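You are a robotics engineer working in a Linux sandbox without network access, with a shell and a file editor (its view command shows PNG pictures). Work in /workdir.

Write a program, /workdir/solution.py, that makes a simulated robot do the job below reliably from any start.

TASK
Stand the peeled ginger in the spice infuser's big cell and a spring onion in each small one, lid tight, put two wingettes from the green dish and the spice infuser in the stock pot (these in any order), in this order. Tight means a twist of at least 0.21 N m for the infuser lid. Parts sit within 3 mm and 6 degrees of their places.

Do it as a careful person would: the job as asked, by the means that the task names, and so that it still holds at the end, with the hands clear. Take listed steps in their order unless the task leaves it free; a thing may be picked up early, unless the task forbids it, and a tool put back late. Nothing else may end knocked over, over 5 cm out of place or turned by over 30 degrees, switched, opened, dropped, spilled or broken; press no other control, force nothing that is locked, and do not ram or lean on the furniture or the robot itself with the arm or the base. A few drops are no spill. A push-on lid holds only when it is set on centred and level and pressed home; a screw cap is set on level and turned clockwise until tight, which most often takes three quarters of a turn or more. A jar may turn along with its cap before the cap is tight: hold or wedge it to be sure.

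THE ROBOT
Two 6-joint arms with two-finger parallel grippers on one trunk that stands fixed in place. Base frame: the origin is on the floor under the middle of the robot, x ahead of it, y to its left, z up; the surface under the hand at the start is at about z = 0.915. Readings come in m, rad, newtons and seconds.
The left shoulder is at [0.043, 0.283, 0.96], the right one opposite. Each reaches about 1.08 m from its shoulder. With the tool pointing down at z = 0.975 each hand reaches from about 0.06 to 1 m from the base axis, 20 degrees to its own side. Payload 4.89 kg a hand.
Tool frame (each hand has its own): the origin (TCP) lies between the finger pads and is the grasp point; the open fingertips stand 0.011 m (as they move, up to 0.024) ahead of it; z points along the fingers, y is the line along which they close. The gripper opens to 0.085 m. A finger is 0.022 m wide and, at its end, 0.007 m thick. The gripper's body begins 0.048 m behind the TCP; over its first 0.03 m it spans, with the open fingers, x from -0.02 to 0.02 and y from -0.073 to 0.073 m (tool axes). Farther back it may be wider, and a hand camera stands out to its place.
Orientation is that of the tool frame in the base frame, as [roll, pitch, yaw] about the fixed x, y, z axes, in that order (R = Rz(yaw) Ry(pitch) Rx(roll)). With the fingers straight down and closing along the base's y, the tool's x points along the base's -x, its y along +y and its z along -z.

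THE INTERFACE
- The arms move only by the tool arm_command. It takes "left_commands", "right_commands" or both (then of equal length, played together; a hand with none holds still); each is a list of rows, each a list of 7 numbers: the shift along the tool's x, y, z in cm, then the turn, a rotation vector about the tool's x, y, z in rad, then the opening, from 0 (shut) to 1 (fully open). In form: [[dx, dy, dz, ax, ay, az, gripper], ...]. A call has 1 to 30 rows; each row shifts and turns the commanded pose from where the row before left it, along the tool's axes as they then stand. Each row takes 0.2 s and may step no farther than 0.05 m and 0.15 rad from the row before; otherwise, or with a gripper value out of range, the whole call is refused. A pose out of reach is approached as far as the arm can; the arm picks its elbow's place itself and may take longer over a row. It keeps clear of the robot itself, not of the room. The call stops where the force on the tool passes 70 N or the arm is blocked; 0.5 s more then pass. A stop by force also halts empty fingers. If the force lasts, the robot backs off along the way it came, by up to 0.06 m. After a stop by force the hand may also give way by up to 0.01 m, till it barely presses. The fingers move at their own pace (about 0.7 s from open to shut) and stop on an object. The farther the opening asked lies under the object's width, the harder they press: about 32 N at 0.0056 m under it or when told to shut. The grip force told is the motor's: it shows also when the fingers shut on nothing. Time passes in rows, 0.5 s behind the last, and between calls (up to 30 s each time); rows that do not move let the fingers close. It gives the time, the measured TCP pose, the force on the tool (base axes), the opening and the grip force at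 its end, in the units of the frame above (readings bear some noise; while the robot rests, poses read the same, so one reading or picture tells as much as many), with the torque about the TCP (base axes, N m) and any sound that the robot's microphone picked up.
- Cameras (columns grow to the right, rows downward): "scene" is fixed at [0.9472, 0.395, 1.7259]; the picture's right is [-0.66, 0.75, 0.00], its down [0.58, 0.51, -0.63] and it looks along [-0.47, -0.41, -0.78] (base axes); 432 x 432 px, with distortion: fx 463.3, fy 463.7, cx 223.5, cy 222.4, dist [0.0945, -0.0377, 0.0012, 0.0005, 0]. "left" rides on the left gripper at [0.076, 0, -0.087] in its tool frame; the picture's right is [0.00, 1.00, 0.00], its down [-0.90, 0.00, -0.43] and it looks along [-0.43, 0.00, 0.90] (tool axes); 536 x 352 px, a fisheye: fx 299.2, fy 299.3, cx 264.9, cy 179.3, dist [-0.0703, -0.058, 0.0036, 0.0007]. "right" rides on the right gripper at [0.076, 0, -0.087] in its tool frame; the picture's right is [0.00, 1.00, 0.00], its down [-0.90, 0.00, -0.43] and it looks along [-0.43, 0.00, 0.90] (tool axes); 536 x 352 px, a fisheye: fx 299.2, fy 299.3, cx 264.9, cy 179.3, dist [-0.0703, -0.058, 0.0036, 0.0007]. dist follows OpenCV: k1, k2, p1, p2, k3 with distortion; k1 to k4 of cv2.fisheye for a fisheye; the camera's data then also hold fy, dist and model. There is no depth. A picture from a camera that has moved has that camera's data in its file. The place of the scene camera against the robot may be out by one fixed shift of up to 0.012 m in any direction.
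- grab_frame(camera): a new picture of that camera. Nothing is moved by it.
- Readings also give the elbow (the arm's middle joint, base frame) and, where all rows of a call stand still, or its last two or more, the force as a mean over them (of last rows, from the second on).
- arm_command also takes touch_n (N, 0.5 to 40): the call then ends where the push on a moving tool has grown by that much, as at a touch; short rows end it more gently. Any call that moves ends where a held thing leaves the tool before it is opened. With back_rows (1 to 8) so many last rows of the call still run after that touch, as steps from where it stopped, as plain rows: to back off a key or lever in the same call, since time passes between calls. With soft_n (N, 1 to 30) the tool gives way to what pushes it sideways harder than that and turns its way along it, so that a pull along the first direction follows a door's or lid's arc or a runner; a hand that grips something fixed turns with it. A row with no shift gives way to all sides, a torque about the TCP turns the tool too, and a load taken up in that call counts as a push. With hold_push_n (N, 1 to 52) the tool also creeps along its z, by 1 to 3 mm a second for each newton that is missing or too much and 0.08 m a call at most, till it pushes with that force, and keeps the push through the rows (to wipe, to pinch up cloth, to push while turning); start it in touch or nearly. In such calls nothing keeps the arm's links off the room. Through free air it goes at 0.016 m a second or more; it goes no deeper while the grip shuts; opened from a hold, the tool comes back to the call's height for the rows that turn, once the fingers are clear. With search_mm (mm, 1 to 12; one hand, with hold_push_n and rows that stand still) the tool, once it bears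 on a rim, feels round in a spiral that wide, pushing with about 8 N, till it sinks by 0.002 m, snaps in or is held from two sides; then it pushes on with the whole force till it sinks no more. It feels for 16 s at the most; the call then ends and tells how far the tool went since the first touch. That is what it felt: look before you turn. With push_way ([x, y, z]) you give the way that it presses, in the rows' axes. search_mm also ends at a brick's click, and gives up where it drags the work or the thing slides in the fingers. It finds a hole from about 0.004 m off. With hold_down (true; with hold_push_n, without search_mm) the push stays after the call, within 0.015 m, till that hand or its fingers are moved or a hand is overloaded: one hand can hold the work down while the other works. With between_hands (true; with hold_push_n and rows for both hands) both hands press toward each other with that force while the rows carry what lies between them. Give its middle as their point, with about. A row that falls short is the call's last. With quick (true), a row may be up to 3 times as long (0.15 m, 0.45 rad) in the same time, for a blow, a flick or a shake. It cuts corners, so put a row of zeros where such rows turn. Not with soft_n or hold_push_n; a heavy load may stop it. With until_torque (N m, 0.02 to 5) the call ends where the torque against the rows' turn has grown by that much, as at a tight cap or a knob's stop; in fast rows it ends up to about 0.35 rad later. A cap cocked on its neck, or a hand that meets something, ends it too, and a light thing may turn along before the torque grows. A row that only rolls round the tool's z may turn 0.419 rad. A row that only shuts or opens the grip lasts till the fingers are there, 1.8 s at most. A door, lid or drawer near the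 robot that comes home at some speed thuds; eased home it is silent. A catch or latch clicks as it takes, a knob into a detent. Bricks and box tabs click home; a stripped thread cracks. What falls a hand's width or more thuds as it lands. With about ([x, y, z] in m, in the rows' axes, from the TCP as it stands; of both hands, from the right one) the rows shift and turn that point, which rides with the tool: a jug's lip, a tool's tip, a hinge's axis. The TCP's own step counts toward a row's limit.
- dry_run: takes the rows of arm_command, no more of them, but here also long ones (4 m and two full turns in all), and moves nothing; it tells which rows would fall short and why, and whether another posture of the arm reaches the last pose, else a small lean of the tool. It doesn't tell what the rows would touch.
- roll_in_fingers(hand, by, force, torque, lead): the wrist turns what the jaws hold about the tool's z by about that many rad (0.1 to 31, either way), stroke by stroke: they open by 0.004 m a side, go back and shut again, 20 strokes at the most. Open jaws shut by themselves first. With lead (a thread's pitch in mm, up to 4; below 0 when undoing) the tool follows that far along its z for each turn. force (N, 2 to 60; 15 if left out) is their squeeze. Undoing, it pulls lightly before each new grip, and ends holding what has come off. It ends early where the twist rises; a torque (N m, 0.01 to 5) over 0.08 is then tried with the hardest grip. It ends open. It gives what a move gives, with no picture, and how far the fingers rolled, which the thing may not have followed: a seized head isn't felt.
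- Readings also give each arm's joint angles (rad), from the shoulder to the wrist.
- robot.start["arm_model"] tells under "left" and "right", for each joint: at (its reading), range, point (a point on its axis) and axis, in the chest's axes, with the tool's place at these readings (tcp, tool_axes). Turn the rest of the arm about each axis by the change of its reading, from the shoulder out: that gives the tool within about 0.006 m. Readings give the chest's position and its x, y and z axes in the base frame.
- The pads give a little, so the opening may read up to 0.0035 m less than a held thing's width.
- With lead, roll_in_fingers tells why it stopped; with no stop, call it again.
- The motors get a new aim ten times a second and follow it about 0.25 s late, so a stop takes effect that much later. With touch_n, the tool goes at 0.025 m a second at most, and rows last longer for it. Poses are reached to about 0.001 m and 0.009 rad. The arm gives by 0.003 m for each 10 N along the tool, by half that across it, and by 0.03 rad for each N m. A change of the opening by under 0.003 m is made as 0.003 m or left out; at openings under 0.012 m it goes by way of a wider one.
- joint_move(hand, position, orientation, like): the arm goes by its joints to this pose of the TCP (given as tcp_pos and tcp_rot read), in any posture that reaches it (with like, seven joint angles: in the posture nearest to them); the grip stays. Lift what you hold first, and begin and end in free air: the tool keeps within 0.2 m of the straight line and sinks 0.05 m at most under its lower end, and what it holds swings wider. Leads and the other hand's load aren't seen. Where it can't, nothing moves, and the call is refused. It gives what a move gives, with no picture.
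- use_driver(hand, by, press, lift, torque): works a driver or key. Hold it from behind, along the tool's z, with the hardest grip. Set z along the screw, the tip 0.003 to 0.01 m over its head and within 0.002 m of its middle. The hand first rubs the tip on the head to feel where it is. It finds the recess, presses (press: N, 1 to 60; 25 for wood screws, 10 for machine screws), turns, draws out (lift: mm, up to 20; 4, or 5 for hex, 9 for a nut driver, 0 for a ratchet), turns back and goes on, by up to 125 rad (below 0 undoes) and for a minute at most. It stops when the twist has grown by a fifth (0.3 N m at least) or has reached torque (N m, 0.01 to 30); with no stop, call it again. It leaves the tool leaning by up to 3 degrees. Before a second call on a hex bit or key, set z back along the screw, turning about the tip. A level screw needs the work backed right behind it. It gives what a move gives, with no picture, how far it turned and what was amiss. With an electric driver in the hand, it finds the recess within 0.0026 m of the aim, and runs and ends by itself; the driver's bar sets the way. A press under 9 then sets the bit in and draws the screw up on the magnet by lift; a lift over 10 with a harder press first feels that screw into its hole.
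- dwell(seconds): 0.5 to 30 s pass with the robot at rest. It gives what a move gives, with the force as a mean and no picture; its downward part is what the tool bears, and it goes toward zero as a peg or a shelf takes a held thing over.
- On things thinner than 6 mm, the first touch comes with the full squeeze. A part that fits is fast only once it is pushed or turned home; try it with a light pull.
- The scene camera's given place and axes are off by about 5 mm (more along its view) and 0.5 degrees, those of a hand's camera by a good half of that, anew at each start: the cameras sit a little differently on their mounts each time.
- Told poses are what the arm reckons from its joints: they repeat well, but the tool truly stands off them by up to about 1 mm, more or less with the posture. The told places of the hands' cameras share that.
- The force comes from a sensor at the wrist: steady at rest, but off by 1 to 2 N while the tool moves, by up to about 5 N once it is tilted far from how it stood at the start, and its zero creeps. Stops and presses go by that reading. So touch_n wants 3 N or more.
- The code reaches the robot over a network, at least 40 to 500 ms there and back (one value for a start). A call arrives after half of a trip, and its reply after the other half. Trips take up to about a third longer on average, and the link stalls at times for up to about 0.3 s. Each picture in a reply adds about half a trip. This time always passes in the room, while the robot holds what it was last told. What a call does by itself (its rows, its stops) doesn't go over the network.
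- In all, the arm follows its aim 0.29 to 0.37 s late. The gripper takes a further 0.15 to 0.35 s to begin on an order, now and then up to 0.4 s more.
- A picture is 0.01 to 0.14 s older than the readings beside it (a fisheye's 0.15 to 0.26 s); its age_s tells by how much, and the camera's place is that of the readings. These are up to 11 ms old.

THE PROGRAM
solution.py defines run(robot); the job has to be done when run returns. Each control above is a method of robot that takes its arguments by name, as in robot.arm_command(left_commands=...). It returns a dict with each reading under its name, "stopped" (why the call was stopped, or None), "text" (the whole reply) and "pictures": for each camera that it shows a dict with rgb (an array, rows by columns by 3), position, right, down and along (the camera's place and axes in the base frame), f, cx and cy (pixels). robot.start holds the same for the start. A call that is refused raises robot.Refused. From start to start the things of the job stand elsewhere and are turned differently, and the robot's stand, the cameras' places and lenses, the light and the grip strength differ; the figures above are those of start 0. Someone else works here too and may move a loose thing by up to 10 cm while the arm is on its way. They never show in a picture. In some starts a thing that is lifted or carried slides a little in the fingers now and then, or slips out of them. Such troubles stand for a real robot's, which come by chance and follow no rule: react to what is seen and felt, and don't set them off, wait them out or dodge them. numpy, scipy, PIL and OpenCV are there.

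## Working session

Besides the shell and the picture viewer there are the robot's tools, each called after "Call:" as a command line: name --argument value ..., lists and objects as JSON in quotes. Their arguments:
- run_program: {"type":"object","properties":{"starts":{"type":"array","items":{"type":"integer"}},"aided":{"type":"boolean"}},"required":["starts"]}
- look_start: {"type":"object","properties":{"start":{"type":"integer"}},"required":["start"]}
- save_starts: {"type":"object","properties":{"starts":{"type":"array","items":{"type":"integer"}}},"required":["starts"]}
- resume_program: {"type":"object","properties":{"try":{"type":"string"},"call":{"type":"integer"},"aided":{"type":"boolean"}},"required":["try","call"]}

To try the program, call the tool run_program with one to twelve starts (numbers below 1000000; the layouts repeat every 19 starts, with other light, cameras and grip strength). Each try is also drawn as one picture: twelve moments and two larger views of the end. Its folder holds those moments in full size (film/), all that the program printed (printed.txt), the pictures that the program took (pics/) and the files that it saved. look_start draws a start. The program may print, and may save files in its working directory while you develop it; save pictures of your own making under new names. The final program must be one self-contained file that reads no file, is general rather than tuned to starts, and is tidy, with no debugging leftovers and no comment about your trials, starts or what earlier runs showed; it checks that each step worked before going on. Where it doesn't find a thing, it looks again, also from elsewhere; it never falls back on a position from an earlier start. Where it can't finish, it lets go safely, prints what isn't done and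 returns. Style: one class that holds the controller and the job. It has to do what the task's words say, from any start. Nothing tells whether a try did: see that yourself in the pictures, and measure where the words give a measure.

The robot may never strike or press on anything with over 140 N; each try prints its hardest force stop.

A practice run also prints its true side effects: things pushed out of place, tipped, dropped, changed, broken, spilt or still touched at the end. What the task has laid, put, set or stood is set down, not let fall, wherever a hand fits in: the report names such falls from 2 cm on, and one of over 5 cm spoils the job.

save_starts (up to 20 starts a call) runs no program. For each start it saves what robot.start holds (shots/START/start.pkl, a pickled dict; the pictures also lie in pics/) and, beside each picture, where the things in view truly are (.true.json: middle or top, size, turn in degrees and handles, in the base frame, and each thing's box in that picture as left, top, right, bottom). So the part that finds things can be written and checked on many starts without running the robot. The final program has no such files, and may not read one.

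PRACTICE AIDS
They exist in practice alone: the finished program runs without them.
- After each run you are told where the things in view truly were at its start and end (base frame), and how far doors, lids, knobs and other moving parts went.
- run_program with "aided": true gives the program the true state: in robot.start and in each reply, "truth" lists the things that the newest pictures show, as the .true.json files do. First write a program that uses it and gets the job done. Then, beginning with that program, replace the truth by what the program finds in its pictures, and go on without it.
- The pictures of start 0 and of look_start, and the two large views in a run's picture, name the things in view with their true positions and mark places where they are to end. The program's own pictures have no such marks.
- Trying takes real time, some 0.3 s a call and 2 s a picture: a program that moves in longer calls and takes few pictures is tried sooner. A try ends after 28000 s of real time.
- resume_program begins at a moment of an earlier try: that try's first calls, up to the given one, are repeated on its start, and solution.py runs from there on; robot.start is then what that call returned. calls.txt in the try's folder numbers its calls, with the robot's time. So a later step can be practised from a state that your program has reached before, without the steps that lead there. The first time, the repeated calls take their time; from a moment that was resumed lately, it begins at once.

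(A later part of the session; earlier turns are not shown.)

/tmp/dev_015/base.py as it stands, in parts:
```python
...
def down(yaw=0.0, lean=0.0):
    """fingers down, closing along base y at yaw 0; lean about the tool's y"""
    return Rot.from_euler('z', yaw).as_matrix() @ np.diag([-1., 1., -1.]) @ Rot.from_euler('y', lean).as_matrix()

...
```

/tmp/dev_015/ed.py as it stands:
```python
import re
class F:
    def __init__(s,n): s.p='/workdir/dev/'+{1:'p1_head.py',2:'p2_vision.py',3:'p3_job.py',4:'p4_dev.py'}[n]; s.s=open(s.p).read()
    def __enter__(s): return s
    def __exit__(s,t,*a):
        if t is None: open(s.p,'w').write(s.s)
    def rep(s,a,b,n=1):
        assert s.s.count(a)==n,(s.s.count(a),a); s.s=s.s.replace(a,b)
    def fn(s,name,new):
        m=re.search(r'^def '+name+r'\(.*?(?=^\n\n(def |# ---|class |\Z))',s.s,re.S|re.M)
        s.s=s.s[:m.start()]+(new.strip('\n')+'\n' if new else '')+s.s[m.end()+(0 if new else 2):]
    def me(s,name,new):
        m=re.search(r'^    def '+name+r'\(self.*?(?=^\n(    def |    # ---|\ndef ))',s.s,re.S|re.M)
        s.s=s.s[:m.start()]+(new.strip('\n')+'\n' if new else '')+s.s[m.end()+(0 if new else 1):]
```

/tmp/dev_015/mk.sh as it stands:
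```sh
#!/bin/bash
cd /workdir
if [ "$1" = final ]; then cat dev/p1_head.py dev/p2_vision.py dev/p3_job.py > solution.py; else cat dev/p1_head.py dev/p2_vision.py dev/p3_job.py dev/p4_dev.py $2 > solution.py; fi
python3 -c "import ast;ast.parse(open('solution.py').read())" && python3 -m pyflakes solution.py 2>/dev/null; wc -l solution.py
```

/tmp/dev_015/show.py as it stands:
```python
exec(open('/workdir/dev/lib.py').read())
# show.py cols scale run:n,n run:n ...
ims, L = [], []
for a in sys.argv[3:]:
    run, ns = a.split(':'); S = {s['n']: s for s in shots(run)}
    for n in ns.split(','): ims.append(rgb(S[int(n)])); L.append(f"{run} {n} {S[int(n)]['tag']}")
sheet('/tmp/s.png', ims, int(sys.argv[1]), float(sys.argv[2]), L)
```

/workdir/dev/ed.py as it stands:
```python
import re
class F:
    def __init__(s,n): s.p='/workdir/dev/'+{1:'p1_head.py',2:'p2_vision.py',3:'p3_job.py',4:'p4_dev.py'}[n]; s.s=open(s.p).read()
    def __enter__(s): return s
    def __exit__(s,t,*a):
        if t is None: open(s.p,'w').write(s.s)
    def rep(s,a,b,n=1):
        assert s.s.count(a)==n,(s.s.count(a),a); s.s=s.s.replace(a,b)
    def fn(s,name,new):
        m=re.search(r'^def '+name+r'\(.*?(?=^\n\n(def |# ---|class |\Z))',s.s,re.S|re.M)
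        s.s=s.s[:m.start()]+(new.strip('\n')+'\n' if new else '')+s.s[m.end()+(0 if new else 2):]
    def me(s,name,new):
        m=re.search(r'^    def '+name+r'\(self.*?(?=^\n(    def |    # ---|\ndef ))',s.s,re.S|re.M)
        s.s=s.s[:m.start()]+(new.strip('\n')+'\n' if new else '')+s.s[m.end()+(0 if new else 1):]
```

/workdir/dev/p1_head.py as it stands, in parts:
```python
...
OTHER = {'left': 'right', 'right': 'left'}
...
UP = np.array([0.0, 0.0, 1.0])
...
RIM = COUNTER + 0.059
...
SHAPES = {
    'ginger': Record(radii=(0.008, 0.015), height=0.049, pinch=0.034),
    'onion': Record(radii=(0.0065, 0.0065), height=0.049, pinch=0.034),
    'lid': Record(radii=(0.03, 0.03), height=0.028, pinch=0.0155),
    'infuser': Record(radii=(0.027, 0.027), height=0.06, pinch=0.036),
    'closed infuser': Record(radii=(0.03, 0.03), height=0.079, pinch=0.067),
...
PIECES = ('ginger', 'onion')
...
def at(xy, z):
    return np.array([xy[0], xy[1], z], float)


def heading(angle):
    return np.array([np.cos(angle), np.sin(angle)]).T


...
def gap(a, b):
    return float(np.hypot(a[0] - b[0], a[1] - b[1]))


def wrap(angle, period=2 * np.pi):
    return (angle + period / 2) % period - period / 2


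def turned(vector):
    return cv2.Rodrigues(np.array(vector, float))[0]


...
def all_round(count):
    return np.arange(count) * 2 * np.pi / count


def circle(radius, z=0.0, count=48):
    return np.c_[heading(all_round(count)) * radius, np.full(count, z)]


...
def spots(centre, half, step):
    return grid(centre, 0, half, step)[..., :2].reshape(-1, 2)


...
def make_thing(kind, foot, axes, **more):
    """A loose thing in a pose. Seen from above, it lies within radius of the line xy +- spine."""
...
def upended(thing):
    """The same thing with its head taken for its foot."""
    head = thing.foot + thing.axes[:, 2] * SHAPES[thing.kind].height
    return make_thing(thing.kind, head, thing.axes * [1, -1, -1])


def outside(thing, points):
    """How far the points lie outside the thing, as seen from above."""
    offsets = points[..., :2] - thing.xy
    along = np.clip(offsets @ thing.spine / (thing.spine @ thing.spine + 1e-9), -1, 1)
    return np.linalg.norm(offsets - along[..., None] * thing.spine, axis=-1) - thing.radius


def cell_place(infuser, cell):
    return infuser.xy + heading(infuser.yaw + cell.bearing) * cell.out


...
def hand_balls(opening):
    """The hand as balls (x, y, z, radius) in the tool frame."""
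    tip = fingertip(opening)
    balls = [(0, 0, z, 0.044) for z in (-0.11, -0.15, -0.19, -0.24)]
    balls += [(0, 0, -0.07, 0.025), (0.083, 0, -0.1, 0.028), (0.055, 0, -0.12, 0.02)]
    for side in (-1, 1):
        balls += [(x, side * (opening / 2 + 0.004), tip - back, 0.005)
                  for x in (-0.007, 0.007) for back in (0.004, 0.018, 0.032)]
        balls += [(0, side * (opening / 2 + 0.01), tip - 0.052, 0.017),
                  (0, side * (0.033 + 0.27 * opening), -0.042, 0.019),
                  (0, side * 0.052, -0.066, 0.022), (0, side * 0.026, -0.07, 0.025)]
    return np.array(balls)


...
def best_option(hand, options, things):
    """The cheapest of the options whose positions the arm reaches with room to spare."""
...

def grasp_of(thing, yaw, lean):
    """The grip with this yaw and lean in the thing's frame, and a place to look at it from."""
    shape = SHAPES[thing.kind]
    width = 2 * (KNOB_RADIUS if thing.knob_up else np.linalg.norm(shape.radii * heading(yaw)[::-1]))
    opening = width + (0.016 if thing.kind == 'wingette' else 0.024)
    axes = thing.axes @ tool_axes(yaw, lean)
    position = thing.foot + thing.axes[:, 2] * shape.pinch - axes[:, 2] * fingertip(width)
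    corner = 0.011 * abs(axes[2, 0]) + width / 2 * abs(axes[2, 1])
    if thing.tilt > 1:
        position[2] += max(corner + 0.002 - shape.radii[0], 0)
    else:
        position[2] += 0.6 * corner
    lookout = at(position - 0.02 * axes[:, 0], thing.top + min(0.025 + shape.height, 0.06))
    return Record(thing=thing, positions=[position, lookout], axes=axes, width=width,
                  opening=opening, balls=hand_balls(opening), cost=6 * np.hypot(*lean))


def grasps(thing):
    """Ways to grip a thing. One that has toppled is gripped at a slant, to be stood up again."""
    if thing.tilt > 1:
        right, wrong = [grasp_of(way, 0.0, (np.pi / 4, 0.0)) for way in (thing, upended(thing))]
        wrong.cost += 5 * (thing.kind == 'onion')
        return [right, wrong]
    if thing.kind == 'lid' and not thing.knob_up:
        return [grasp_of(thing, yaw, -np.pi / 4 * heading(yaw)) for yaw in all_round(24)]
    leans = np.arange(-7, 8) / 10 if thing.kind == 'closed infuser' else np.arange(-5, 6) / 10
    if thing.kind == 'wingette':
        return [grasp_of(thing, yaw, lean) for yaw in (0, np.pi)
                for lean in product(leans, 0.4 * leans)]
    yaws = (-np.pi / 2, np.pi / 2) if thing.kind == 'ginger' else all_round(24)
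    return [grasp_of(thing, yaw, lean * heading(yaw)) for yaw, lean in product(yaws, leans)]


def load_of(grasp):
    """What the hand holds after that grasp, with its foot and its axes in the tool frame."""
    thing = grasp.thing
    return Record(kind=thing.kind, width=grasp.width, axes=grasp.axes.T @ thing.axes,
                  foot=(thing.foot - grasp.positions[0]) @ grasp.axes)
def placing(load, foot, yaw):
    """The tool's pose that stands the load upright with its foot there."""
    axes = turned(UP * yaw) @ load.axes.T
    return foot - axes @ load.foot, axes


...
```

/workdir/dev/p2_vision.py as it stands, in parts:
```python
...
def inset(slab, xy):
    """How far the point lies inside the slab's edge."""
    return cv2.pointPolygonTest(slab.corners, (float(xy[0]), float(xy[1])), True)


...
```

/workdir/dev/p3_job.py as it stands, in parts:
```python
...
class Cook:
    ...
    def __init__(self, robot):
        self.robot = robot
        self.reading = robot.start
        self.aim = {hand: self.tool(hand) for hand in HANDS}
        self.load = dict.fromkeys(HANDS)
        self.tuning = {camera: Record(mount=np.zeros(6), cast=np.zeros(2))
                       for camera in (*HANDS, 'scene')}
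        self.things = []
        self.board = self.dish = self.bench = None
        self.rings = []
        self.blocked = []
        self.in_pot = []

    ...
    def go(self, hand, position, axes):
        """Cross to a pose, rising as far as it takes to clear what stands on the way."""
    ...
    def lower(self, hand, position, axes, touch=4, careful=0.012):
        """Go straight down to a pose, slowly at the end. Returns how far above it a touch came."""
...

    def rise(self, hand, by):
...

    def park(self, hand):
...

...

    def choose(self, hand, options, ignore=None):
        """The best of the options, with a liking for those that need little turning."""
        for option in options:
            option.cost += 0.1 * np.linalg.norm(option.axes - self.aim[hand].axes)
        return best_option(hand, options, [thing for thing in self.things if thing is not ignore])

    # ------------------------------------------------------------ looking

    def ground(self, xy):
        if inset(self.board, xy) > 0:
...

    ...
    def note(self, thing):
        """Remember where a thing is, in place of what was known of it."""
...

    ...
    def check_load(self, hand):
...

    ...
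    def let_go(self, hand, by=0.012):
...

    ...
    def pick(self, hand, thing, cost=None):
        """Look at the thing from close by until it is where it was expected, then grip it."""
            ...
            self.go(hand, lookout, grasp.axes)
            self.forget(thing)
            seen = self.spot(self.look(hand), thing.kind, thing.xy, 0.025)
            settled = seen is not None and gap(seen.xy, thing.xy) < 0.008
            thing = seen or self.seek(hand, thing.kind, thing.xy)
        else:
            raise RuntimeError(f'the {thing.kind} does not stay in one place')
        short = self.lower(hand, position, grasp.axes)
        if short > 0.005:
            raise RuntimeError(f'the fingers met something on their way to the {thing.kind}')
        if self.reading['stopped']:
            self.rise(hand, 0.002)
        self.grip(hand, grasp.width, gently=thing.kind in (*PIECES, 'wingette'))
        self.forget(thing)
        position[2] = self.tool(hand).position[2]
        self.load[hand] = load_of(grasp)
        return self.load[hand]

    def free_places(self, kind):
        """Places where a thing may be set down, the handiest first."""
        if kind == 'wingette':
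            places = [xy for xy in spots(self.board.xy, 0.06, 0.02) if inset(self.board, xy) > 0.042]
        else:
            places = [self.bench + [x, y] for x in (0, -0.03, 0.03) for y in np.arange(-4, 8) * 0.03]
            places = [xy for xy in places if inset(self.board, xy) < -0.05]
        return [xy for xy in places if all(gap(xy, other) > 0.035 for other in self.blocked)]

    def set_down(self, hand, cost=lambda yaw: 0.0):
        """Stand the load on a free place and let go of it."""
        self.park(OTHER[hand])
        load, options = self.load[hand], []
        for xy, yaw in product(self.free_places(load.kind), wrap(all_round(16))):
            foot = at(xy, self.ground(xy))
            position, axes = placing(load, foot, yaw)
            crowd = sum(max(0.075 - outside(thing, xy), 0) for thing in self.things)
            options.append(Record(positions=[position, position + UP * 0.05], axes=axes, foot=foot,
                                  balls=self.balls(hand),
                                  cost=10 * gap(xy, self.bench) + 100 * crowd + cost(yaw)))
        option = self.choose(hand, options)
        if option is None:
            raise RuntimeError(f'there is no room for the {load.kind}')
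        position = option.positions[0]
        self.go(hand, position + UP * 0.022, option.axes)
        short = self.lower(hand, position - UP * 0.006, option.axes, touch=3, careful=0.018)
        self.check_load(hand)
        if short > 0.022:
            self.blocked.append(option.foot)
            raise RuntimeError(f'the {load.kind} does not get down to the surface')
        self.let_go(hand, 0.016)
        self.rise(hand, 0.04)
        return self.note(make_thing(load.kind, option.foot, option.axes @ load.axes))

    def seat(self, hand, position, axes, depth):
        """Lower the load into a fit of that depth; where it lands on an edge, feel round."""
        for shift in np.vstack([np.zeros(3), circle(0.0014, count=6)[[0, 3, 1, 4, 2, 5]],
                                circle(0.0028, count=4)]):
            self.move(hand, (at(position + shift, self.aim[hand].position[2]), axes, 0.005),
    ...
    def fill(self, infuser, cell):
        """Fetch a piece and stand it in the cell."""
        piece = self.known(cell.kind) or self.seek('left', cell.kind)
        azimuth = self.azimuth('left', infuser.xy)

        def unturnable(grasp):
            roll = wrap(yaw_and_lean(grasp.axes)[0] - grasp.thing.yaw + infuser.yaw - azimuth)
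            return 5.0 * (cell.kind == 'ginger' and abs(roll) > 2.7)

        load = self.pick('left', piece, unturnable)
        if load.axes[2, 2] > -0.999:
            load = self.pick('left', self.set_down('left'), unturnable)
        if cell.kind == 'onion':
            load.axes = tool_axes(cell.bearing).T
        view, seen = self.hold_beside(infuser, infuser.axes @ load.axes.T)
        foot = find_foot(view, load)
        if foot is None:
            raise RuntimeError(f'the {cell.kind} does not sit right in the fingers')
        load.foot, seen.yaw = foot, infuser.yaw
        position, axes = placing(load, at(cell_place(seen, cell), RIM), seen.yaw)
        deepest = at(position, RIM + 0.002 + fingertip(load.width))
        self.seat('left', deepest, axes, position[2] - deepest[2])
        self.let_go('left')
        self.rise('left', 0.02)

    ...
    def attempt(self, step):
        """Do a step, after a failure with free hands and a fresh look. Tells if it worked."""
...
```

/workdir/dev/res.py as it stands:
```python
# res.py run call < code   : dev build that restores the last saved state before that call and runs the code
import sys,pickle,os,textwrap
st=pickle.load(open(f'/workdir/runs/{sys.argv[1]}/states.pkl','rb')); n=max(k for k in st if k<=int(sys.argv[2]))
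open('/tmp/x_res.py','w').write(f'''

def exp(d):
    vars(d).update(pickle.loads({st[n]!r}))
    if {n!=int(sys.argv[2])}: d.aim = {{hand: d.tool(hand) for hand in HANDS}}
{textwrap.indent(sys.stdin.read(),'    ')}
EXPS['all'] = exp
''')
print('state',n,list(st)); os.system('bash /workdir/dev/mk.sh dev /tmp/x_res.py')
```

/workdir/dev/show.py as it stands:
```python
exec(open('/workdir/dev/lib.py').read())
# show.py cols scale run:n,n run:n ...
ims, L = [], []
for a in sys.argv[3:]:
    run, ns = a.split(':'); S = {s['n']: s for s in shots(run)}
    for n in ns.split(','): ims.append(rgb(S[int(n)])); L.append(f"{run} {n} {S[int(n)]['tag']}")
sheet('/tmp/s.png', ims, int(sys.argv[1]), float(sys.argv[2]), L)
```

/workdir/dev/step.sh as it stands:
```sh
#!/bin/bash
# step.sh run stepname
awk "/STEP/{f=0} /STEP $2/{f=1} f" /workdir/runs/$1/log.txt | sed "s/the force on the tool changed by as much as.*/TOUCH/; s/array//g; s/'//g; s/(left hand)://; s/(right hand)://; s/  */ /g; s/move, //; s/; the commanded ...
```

```bash
cd /workdir && bash dev/step.sh 029_start142 fill_infuser | grep -v "set_fingers\|cells\|spot infuser" | sed -n 8,48p | cut -c1-140; echo; bash dev/step.sh 029_start145 fill_infuser | grep -v "set_fingers\|cells\|spot infuser" | sed -n 14,30p | cut -c1-140; grep "mount left" runs/029_start14[25]/log.txt | sed 's/array//g' | cut -c100-400
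```

```text
 GINGER 63 [-11. . 21. -1. 1. .] [.564 .0 .945]
[63 129s] left [seat] 36 {touch_n: 3} off [ .4 -.5 -.7] z .9993 F [-.6 -.1 .7] w .0159 12.7 
 GINGER 64 [-11. . -2. -2. . .] [.564 .0 .945]
[68 136s] choose plan_grasp left [.72  .1045 .981 ] 1.17947454990186 [. .] cost .14 gap .0293 .0s
[71 141s] spot onion [.7221 .1081] yaw 38 {misfit: .0006} err [.1 1.1] true z .947 yaw -90.0 tilt 0
[71 141s] choose plan_grasp left [.7221 .1081 .981 ] 1.452820301899473 [. .] cost .04 gap .0307 .0s
[74 144s] spot onion [.7217 .1081] yaw 87 {misfit: .0006} err [-.3 1.1] true z .947 yaw -90.0 tilt 0
[74 144s] choose plan_grasp left [.7217 .1081 .981 ] 1.5255583219521411 [. .] cost .01 gap .0312 .0s
[75 150s] left [lower] 21 {touch_n: 4} off [-.2 -.9 -.7] z .9803 F [.3 -.1 .8] w .0377 .0 
[77 156s] left [go] 25 {} off [55.5 69.2 -.2] z 1.0431 F [.0 .1 .4] w .0093 .1 row 17 the held thing left the tool
Trouble: stopped in row 17 the held thing left the tool
[79 158s] left [rise] 1 {} off [-.2 .1 -.4] z 1.0496 F [-.2 .4 .3] w .0252 .0 
[82 161s] spot onion [.6679 .0371] yaw 0 {misfit: .0004} err [-.1 .1] true z .939 yaw -148.0 tilt 0
[86 170s] choose plan_grasp left [.7222 .1577 .981 ] .0390755117328181 [. .] cost .01 gap .0265 .0s
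[89 174s] spot onion [.7225 .1573] yaw 42 {misfit: .0005} err [.5 .3] true z .947 yaw -90.0 tilt 0
[89 174s] choose plan_grasp left [.7225 .1573 .981 ] -.048484123232821745 [. .] cost .01 gap .0263 .0s
[90 180s] left [lower] 21 {touch_n: 4} off [ .6 . -.4] z .9806 F [.1 .6 .5] w .0377 .1 
[92 185s] left [go] 16 {} off [42.5 69.2 . ] z 1.0436 F [.1 .6 .4] w .0093 .0 row 13 the held thing left the tool
Trouble: stopped in row 13 the held thing left the tool
[94 187s] left [rise] 1 {} off [-.3 -.1 -.2] z 1.0498 F [-.2 .1 .3] w .0252 .0 
[97 189s] spot onion [.668  .0371] yaw 61 {misfit: .0004} err [-. .1] true z .939 yaw -148.0 tilt 0
[101 199s] choose plan_grasp left [.7875 .1034 .981 ] .0702858638410942 [. .] cost .01 gap .0939 .0s
[104 203s] spot onion [.7863 .1032] yaw -68 {misfit: .0003} err [.3 .2] true z .947 yaw -90.0 tilt 0
[104 203s] choose plan_grasp left [.7863 .1032 .981 ] .11950760819845008 [. .] cost .01 gap .0926 .0s
[105 209s] left [lower] 22 {touch_n: 4} off [ .9 .6 -.6] z .9804 F [.1 .4 .8] w .0371 .0 
[109 216s] seat foot [ 1.75 . 57.4 ]
[111 224s] left [seat] 32 {touch_n: 3} off [ .8 -.9 -.8] z .9992 F [.5 .5 1.2] w .0128 13.7 
[116 230s] choose plan_grasp left [.668  .0371 .973 ] .011412939869255977 [. .] cost .01 gap .0214 .0s
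[119 235s] spot onion [.668  .0375] yaw 13 {misfit: .0002} err [. .5] true z .939 yaw -148.0 tilt 0
[119 235s] choose plan_grasp left [.668  .0375 .973 ] -.034271403655954165 [. .] cost .01 gap .0214 .0s
[120 240s] left [lower] 21 {touch_n: 4} off [ .7 -.1 -.9] z .9721 F [-.2 .6 1.2] w .0371 .1 
[124 245s] seat foot [ 1. . 57.1]
[126 254s] left [seat] 32 {touch_n: 3} off [ .3 -.1 -.6] z .9994 F [-.2 .4 .9] w .0128 13.9 
[131 259s] choose plan_grasp left None .0s
Trouble: the left hand cannot get at the onion.
[140 275s] spot ginger None
[140 275s] spot onion [.6413 .0684] yaw -2 tilt 1.57 {} err [-.7 .4] true z .922 yaw -92.0 tilt 90
[140 275s] spot lid [.7135 .2385] yaw 0 {score: .4808} err [-.5 -1.5] true z .937 yaw -155.0 tilt 0
[143 281s] choose plan_grasp left None .0s
Trouble: the left hand cannot get at the onion.
[149 292s] choose plan_grasp left None .0s

[72 146s] left [lower] 21 {touch_n: 4} off [-.1 .1 -.2] z .9808 F [-.7 .1 -1.2] w .0367 .0 
[74 150s] left [go] 23 {} off [ 86.3 106.4 -.1] z 1.0438 F [-.8 -.8 -1.3] w .0097 .1 row 12 the held thing left the tool
Trouble: stopped in row 12 the held thing left the tool
[76 152s] left [rise] 1 {} off [ .2 -. . ] z 1.05 F [.6 .3 -.8] w .0255 .0 
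[79 156s] spot onion [.6778 .0593] yaw 39 tilt 1.57 {} err [ .8 -.7] true z .922 yaw -51.0 tilt 90
[83 164s] choose plan_grasp left [.7879 .1031 .981 ] .13829238120111467 [. .] cost .0 gap .0531 .0s
[86 169s] spot onion [.788  .1033] yaw -87 {misfit: .0005} err [2. .3] true z .947 yaw -90.0 tilt 0
[86 169s] choose plan_grasp left [.788  .1033 .981 ] .04631146950361576 [. .] cost .01 gap .0548 .0s
[87 174s] left [lower] 21 {touch_n: 4} off [ .2 .2 -.6] z .9804 F [-.2 -.4 -.2] w .0376 .0 
[91 182s] seat foot [ 1.75 . 57.5 ]
[93 190s] left [seat] 32 {touch_n: 3} off [ .4 -.4 -.2] z .9998 F [.1 -.2 .2] w .0128 9.4 
[98 196s] choose plan_grasp left [.7226 .1589 .981 ] .19905933585658372 [. .] cost .01 gap .0251 .0s
[101 200s] spot onion [.7238 .157 ] yaw -16 {misfit: .0005} err [1.8 . ] true z .947 yaw -90.0 tilt 0
[101 200s] choose plan_grasp left [.7238 .157  .981 ] .23647108581222864 [. .] cost .01 gap .0262 .0s
[102 206s] left [lower] 21 {touch_n: 4} off [-. -. -1.] z .98 F [-.3 .1 .2] w .0372 .1 
[106 211s] seat foot [ 1.5 . 57. ]
[108 220s] left [seat] 32 {touch_n: 3} off [ .1 -.5 -.4] z .9996 F [-.2 .4 .5] w .0128 11.3 row 2 TOUCH
t [ 0.0699 -0.1056] [('pot', ([ 0.8735, -0.2135])), ('canister', ([1.012, 0.072]))] [0.762 0.174] [0.912 0.216] [0.5635 0.    ]
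t [ 0.097 -0.088] [('pot', ([ 0.8722, -0.21  ])), ('canister', ([0.978, 0.072]))] [0.762 0.172] [0.918 0.212] [0.5622 0.    ]
```

```bash
cd /workdir && bash dev/step.sh 029_start145 fill_infuser | grep -v "set_fingers\|cells\|spot infuser" | sed -n 31,44p | cut -c1-140; python3 dev/show.py 2 1.0 029_start142:97,140 029_start145:79,116
```

```text
[113 225s] choose plan_grasp left [.6572 .0427 .9417] -2.4628251953907796 [.6113 .4931] cost 4.99 gap .0011 .0s
[116 233s] spot onion [.6787 .0597] yaw 40 tilt 1.57 {} err [ 1.7 -.3] true z .922 yaw -51.0 tilt 90
[116 233s] choose plan_grasp left [.6585 .0426 .9417] -2.43939029227329 [.5996 .5073] cost 4.72 gap .0016 .0s
[117 238s] left [lower] 20 {touch_n: 4} off [ .3 -.2 11.5] z .9532 F [1.6 .2 -1.4] w .0372 .1 row 16 TOUCH
Trouble: the fingers met something on their way to the onion.
[123 252s] choose plan_grasp left [.6585 .0426 .9417] -2.43939029227329 [.5996 .5073] cost 4.98 gap .0017 .0s
[126 260s] spot onion [.6785 .0597] yaw 39 tilt 1.57 {} err [ 1.5 -.3] true z .922 yaw -51.0 tilt 90
[126 260s] choose plan_grasp left [.6581 .0429 .9417] -2.4529713033389564 [.6064 .4991] cost 4.71 gap .0014 .0s
[127 264s] left [lower] 19 {touch_n: 4} off [ .3 . 11.7] z .9534 F [1.1 .2 -1.3] w .0376 .0 row 15 TOUCH
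Trouble: the fingers met something on their way to the onion.
[136 283s] spot ginger None
[136 283s] spot onion None
[136 283s] spot lid [.7608 .2267] yaw 0 {score: .3316} err [ .8 -1.3] true z .937 yaw -90.0 tilt 0
[139 289s] choose plan_grasp left [.6581 .0429 .9417] -2.4529713033389564 [.6064 .4991] cost 4.99 gap .0015 .0s
```

View /tmp/s.png

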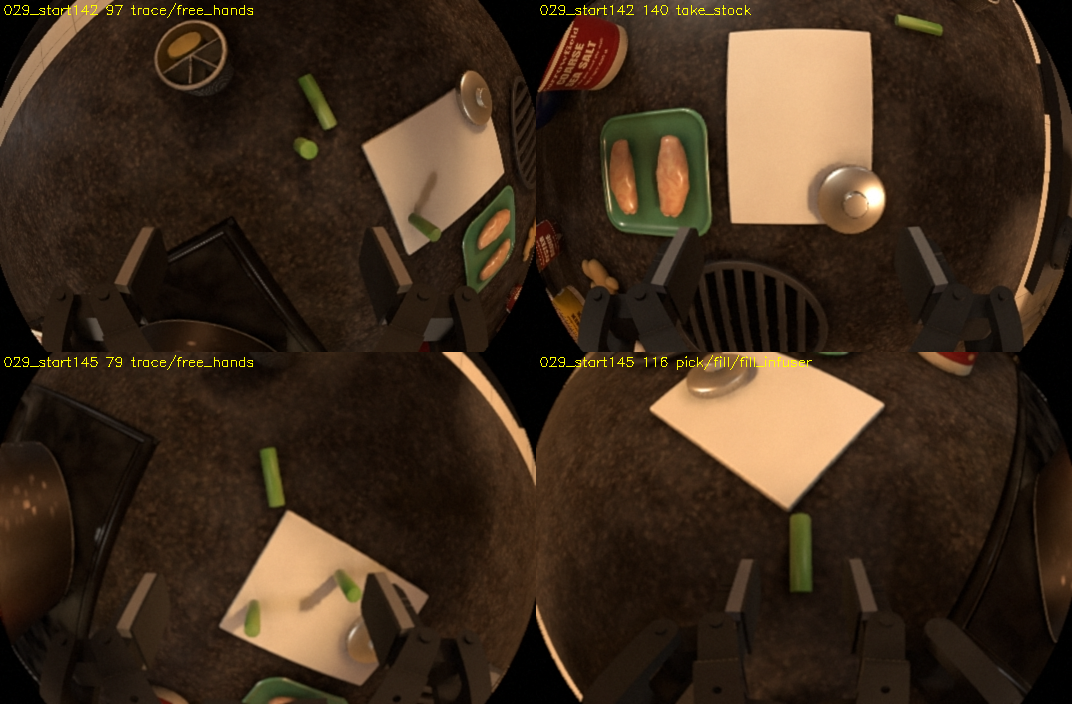

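```bash
cd /workdir && python3 - <<'E'
exec(open('dev/ed.py').read())
with F(1) as f:
    f.rep("""    for side in (-1, 1):
        balls += [(x, side""", """    balls += [(*point, 0.012) for point in circle(0.038, -0.087, 10)]
    for side in (-1, 1):
        balls += [(x, side""")
    f.rep("""    if thing.tilt > 1:
        position[2] += max(corner + 0.002 - shape.radii[0], 0)
    else:
        position[2] += 0.6 * corner
""", """    position[2] += corner + 0.002 - shape.radii[0] if thing.tilt > 1 else 0.6 * corner
""")
    f.fn('grasps', '''def grasps(thing):
    """Ways to grip a thing.

    One that has toppled is gripped at a slant, to be stood up again. Where there is no room
    for that, it is gripped from straight above, to be laid down somewhere else first.
    """
    if thing.tilt > 1:
        ways = [thing] if thing.kind == 'onion' else [thing, upended(thing)]
        return ([grasp_of(way, 0.0, (np.pi / 4, 0.0), cost=0.0) for way in ways]
                + [grasp_of(thing, yaw, (np.pi / 2, 0.0), cost=0.7) for yaw in (0, np.pi)])
    if thing.kind == 'lid' and not thing.knob_up:
        return [grasp_of(thing, yaw, -np.pi / 4 * heading(yaw)) for yaw in all_round(24)]
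    leans = np.arange(-7, 8) / 10 if thing.kind == 'closed infuser' else np.arange(-5, 6) / 10
    if thing.kind == 'wingette':
        ways = product((0, np.pi), product(leans, 0.4 * leans))
    else:
        yaws = (-np.pi / 2, np.pi / 2) if thing.kind == 'ginger' else all_round(24)
        ways = [(yaw, lean * heading(yaw)) for yaw, lean in product(yaws, leans)]
    return [grasp_of(thing, yaw, lean, cost=6 * np.hypot(*lean)) for yaw, lean in ways]
''')
    f.rep("def grasp_of(thing, yaw, lean):", "def grasp_of(thing, yaw, lean, cost=0.0):")
    f.rep("balls=hand_balls(opening), cost=6 * np.hypot(*lean))", "balls=hand_balls(opening), cost=cost)")
    f.rep("(np.pi / 4, 0.0), cost=0.0)", "(np.pi / 4, 0.0))")
    f.fn('placing', '''def placing(load, foot, pose):
    """The tool's position and axes that bring the load's foot there and its axes to that pose."""
    axes = pose @ load.axes.T
    return foot - axes @ load.foot, axes
''')
with F(3) as f:
    f.me('choose', '''    def choose(self, hand, options, ignore=None):
        """The best of the options; it should need little turning and not have failed before."""
        for option in options:
            option.cost += 0.1 * np.linalg.norm(option.axes - self.aim[hand].axes)
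            option.cost += 3 * sum(np.allclose(option.axes, other.axes, atol=0.4)
                                   for other in self.failed
                                   if gap(option.positions[0], other.positions[0]) < 0.025)
        return best_option(hand, options, [thing for thing in self.things if thing is not ignore])
''')
    f.rep("self.blocked = []", "self.failed = []")
    f.rep("""        if short > 0.005:
""", """        if short > 0.005:
            self.failed.append(grasp)
""")
    f.me('free_places', '''    def resting_places(self, kind):
        """Where a thing may be set down: meat on the board, all else on the counter before it."""
        if kind == 'wingette':
            return [xy for xy in spots(self.board.xy, 0.06, 0.02) if inset(self.board, xy) > 0.042]
        places = [self.bench + [x, y] for x in (0, -0.03, 0.03) for y in np.arange(-4, 9) * 0.03]
        return [xy for xy in places if inset(self.board, xy) < -0.05]
''')
    f.me('set_down', '''    def set_down(self, hand, cost=lambda yaw: 0.0):
        """Stand the load on a free place and let go; one that is held crosswise is laid down."""
        self.park(OTHER[hand])
        load, options = self.load[hand], []
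        lying = abs(load.axes[2, 2]) < 0.3
        yaws = [np.pi / 2] if lying else wrap(all_round(16))
        for xy, yaw in product(self.resting_places(load.kind), yaws):
            foot = at(xy, self.ground(xy) + lying * SHAPES[load.kind].radii[0])
            pose = turned(UP * yaw) @ turned([0, lying * np.pi / 2, 0])
            position, axes = placing(load, foot, pose)
            crowd = sum(max(0.075 - outside(thing, xy), 0) for thing in self.things)
            detour = gap(xy, self.bench) + 2 * max(self.bench[1] - xy[1], 0)
            options.append(Record(positions=[position, position + UP * 0.05], axes=axes, foot=foot,
                                  balls=self.balls(hand),
                                  cost=10 * detour + 100 * crowd + cost(yaw)))
        option = self.choose(hand, options)
        if option is None:
            raise RuntimeError(f'there is no room for the {load.kind}')
        position = option.positions[0]
        self.go(hand, position + UP * 0.022, option.axes)
        short = self.lower(hand, position - UP * 0.006, option.axes, touch=3, careful=0.018)
        self.check_load(hand)
        if short > 0.022:
            self.failed.append(option)
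            raise RuntimeError(f'the {load.kind} does not get down to the surface')
        self.let_go(hand, 0.016)
        self.rise(hand, 0.04)
        return self.note(make_thing(load.kind, option.foot, option.axes @ load.axes))
''')
    f.rep("""        load = self.pick('left', piece, unturnable)
        if load.axes[2, 2] > -0.999:
            load = self.pick('left', self.set_down('left'), unturnable)
""", """        for _ in range(4):
            load = self.pick('left', piece, unturnable)
            if load.axes[2, 2] < -0.999:
                break
            piece = self.set_down('left')
        else:
            raise RuntimeError(f'the {cell.kind} cannot be gripped upright')
""")
    f.rep("return 5.0 * (cell.kind == 'ginger' and abs(roll) > 2.7)", "return 5.0 * (cell.kind == 'ginger' and grasp.thing.tilt < 1 and abs(roll) > 2.7)")
    f.rep("placing(load, at(cell_place(seen, cell), RIM), seen.yaw)", "placing(load, at(cell_place(seen, cell), RIM), infuser.axes)")
E
grep -n "placing(" dev/p3_job.py; python3 dev/res.py 029_start142 131 <<'E'
d.things=[t for t in d.things if t.kind not in PIECES]
d.attempt(d.fill_infuser)
E
```

```text
368:            position, axes = placing(load, foot, pose)
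479:        position, axes = placing(load, at(cell_place(seen, cell), RIM), infuser.axes)
1655 solution.py
state 50 [0, 10, 35, 50, 203]
```

Call:
resume_program --try "029_start142" --call 131 --aided true

```text
start 142: the program ran to its end; ended at 357 s after 45 calls; force stops 0; side effects: none; picture: runs/030_start142/film.png
truly, at the start (base frame, m): spice infuser middle [0.621, 0.072, 0.945], turned -108.0 degrees; peeled ginger piece middle [0.8, 0.155, 0.947], turned 0.0 degrees; spring onion piece middle [0.722, 0.157, 0.947], turned -90.0 degrees; spring onion piece middle [0.722, 0.107, 0.947], turned -90.0 degrees; spring onion piece middle [0.786, 0.103, 0.947], turned -90.0 degrees; infuser lid middle [0.714, 0.24, 0.937], turned -155.0 degrees; wingette middle [0.942, 0.218, 0.931], turned -86.0 degrees; wingette middle [0.878, 0.218, 0.931], turned -94.0 degrees; small white board middle [0.76, 0.175, 0.919], turned -90.0 degrees; trivet middle [0.82, 0.39, 0.924], turned -90.0 degrees
truly, at the end (base frame, m): spice infuser middle [0.564, 0.0, 0.945], turned 0.0 degrees; peeled ginger piece middle [0.553, -0.001, 0.943], turned -2.0 degrees; spring onion piece middle [0.572, 0.015, 0.943], turned 158.0 degrees; spring onion piece middle [0.581, 0.0, 0.943], turned -149.0 degrees; spring onion piece middle [0.574, -0.015, 0.943], turned -164.0 degrees; infuser lid middle [0.714, 0.24, 0.937], turned -155.0 degrees; wingette middle [0.942, 0.218, 0.931], turned -86.0 degrees; wingette middle [0.878, 0.218, 0.931], turned -94.0 degrees; small white board middle [0.76, 0.175, 0.919], turned -90.0 degrees; stock pot middle [0.874, -0.212, 1.003], turned -88.0 degrees; green dish middle [0.91, 0.218, 0.921], turned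 -90.0 degrees; salt canister lid middle [0.989, 0.077, 1.06], turned -28.0 degrees; red salt canister middle [0.989, 0.077, 0.989], turned -28.0 degrees; chicken wing middle [0.934, -0.204, 0.936]; trivet middle [0.82, 0.39, 0.924], turned -90.0 degrees
truly, parts that move: left rear knob turns from 180 (shut) to 0 (open) degrees: 180 at the start, 180 to 180 on the way, 180 at the end; top left drawers drawer slides from 0 (shut) to 475 (open) mm: 0 at the start, 0 to 0 on the way, 0 at the end; pan cupboard door turns from 0 (shut) to 108 (open) degrees: 0 at the start, 0 to 0 on the way, 0 at the end
```

```bash
cd /workdir && bash dev/step.sh 030_start142 fill_infuser | grep -v "cells" | cut -c1-150 | head -40
```

```text
[0 259s] STEP fill_infuser
 GINGER 1 [-11. -1. -2. -2. . .] [.564 .0 .945]
[3 262s] spot infuser [.5638 .0001] yaw 0 {rim: .9889 dividers: .8087} err [-.2 .1] true z .945 yaw .0 tilt 0
[6 267s] spot onion None
[9 272s] spot onion [.6416 .0683] yaw -3 tilt 1.57 {} err [-.4 .3] true z .922 yaw -92.0 tilt 90
[9 272s] choose plan_grasp left [.6321 .0687 .941 ] -.047921317430211906 [ . -.] cost .85 gap .0258 .0s
[12 277s] spot onion [.6416 .0683] yaw -3 tilt 1.57 {} err [-.4 .3] true z .922 yaw -92.0 tilt 90
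[12 277s] choose plan_grasp left [.6321 .0688 .941 ] -.047528531848229374 [ . -.] cost .7 gap .0258 .0s
[13 284s] left [lower] 22 {touch_n: 4} off [ .6 -.3 .2] z .9412 F [-.1 .3 1.4] w .0377 .0 
[14 286s] left [set_fingers] 1 {} off [ .5 -.2 .3] z .9413 F [.1 .3 1.3] w .0128 13.2 
[14 286s] choose set_down left [.5635 .154  .9413] -1.5707963267948968 [. .] cost 1.4 gap .0916 .0s
[16 292s] left [lower] 13 {touch_n: 3} off [.2 .2 6.1] z .9414 F [.3 .3 1.5] w .0128 13.3 row 12 TOUCH
[17 294s] left [set_fingers] 1 {} off [.2 .2 . ] z .9414 F [.0 .2 1.0] w .0287 .2 
[18 295s] choose plan_grasp left [.5635 .171  .9417] 1.5707963267948966 [-.  -.7854] cost .28 gap .0577 .0s
[22 304s] spot onion [.5632 .1455] yaw -89 tilt 1.57 {} err [-.8 .5] true z .921 yaw -180.0 tilt 90
[22 304s] choose plan_grasp left [.563  .1719 .9417] 1.5807265376816393 [ .0078 -.7854] cost .0 gap .0583 .0s
[23 309s] left [lower] 19 {touch_n: 4} off [ . .2 -.6] z .9411 F [-.7 2.2 .2] w .0368 .1 
[24 311s] left [set_fingers] 1 {} off [-.2 .1 -.4] z .9412 F [-.6 2.1 .2] w .0128 15.3 
[24 311s] choose set_down left [.5438 .12  .966 ] 1.485771411702048e-19 [.7854 . ] cost 1.45 gap .0514 .0s
[26 321s] left [lower] 15 {touch_n: 3} off [-.4 -.1 6.8] z .9668 F [-.8 -1.0 1.9] w .0128 15.5 row 14 TOUCH
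[27 322s] left [set_fingers] 1 {} off [-.3 -.1 . ] z .9668 F [-1.3 -1.0 1.0] w .0293 .0 
[28 324s] choose plan_grasp left [.5635 .12  .973 ] 3.324745652755107e-19 [. .] cost .11 gap .045 .0s
[31 327s] spot onion [.5632 .12 ] yaw -1 {misfit: .0003} err [ .2 -. ] true z .939 yaw 104.0 tilt 0
[31 327s] choose plan_grasp left [.5632 .12  .973 ] -.025914691838687887 [. .] cost .0 gap .0449 .0s
[32 334s] left [lower] 22 {touch_n: 4} off [-. -.2 .5] z .9735 F [.4 .4 .9] w .0371 .0 
[33 336s] left [set_fingers] 1 {} off [-. -.1 .4] z .9735 F [.3 .2 1.6] w .0128 15.1 
[36 340s] spot infuser [.5638 .0007] yaw 0 {rim: .9945 dividers: .8344} err [-.2 .7] true z .945 yaw .0 tilt 0
[36 340s] seat foot [-.5 . 58.5]
[38 349s] left [seat] 32 {touch_n: 3} off [ .2 .1 -.6] z .9994 F [-.1 .7 1.4] w .0128 14.9 
[39 350s] left [set_fingers] 1 {} off [ .1 . -.5] z .9994 F [.2 .3 1.1] w .0249 .0 
[43 355s] spot infuser [.5637 .0004] yaw 0 {rim: .9754 dividers: .8441} err [-.3 .4] true z .945 yaw .0 tilt 0
```

```bash
cd /workdir && bash dev/mk.sh dev && wc -l dev/p*.py solution.py && cat dev/allstub.sh && cat dev/mk.sh
```

```text
1646 solution.py
   349 dev/p1_head.py
   458 dev/p2_vision.py
   768 dev/p3_job.py
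    71 dev/p4_dev.py
    10 dev/potpos.py
  1646 solution.py
  3302 total
cd /workdir; (python3 dev/stub.py 0 1 2 3 4 5 6 7 8 > /tmp/s1 2>&1 & python3 dev/stub.py 9 10 11 12 13 14 15 16 17 18 >/tmp/s2 2>&1; wait; cat /tmp/s1 /tmp/s2 | sed 's/array//g' | grep -v "set_down left None (" | grep -v "^The inf\|closed infuser (\|stow_infuser r" | uniq -w 60 | grep -E "${1:-.}" | head -120)
#!/bin/bash
cd /workdir
if [ "$1" = final ]; then cat dev/p1_head.py dev/p2_vision.py dev/p3_job.py > solution.py; else cat dev/p1_head.py dev/p2_vision.py dev/p3_job.py dev/p4_dev.py $2 > solution.py; fi
python3 -c "import ast;ast.parse(open('solution.py').read())" && python3 -m pyflakes solution.py 2>/dev/null; wc -l solution.py
```

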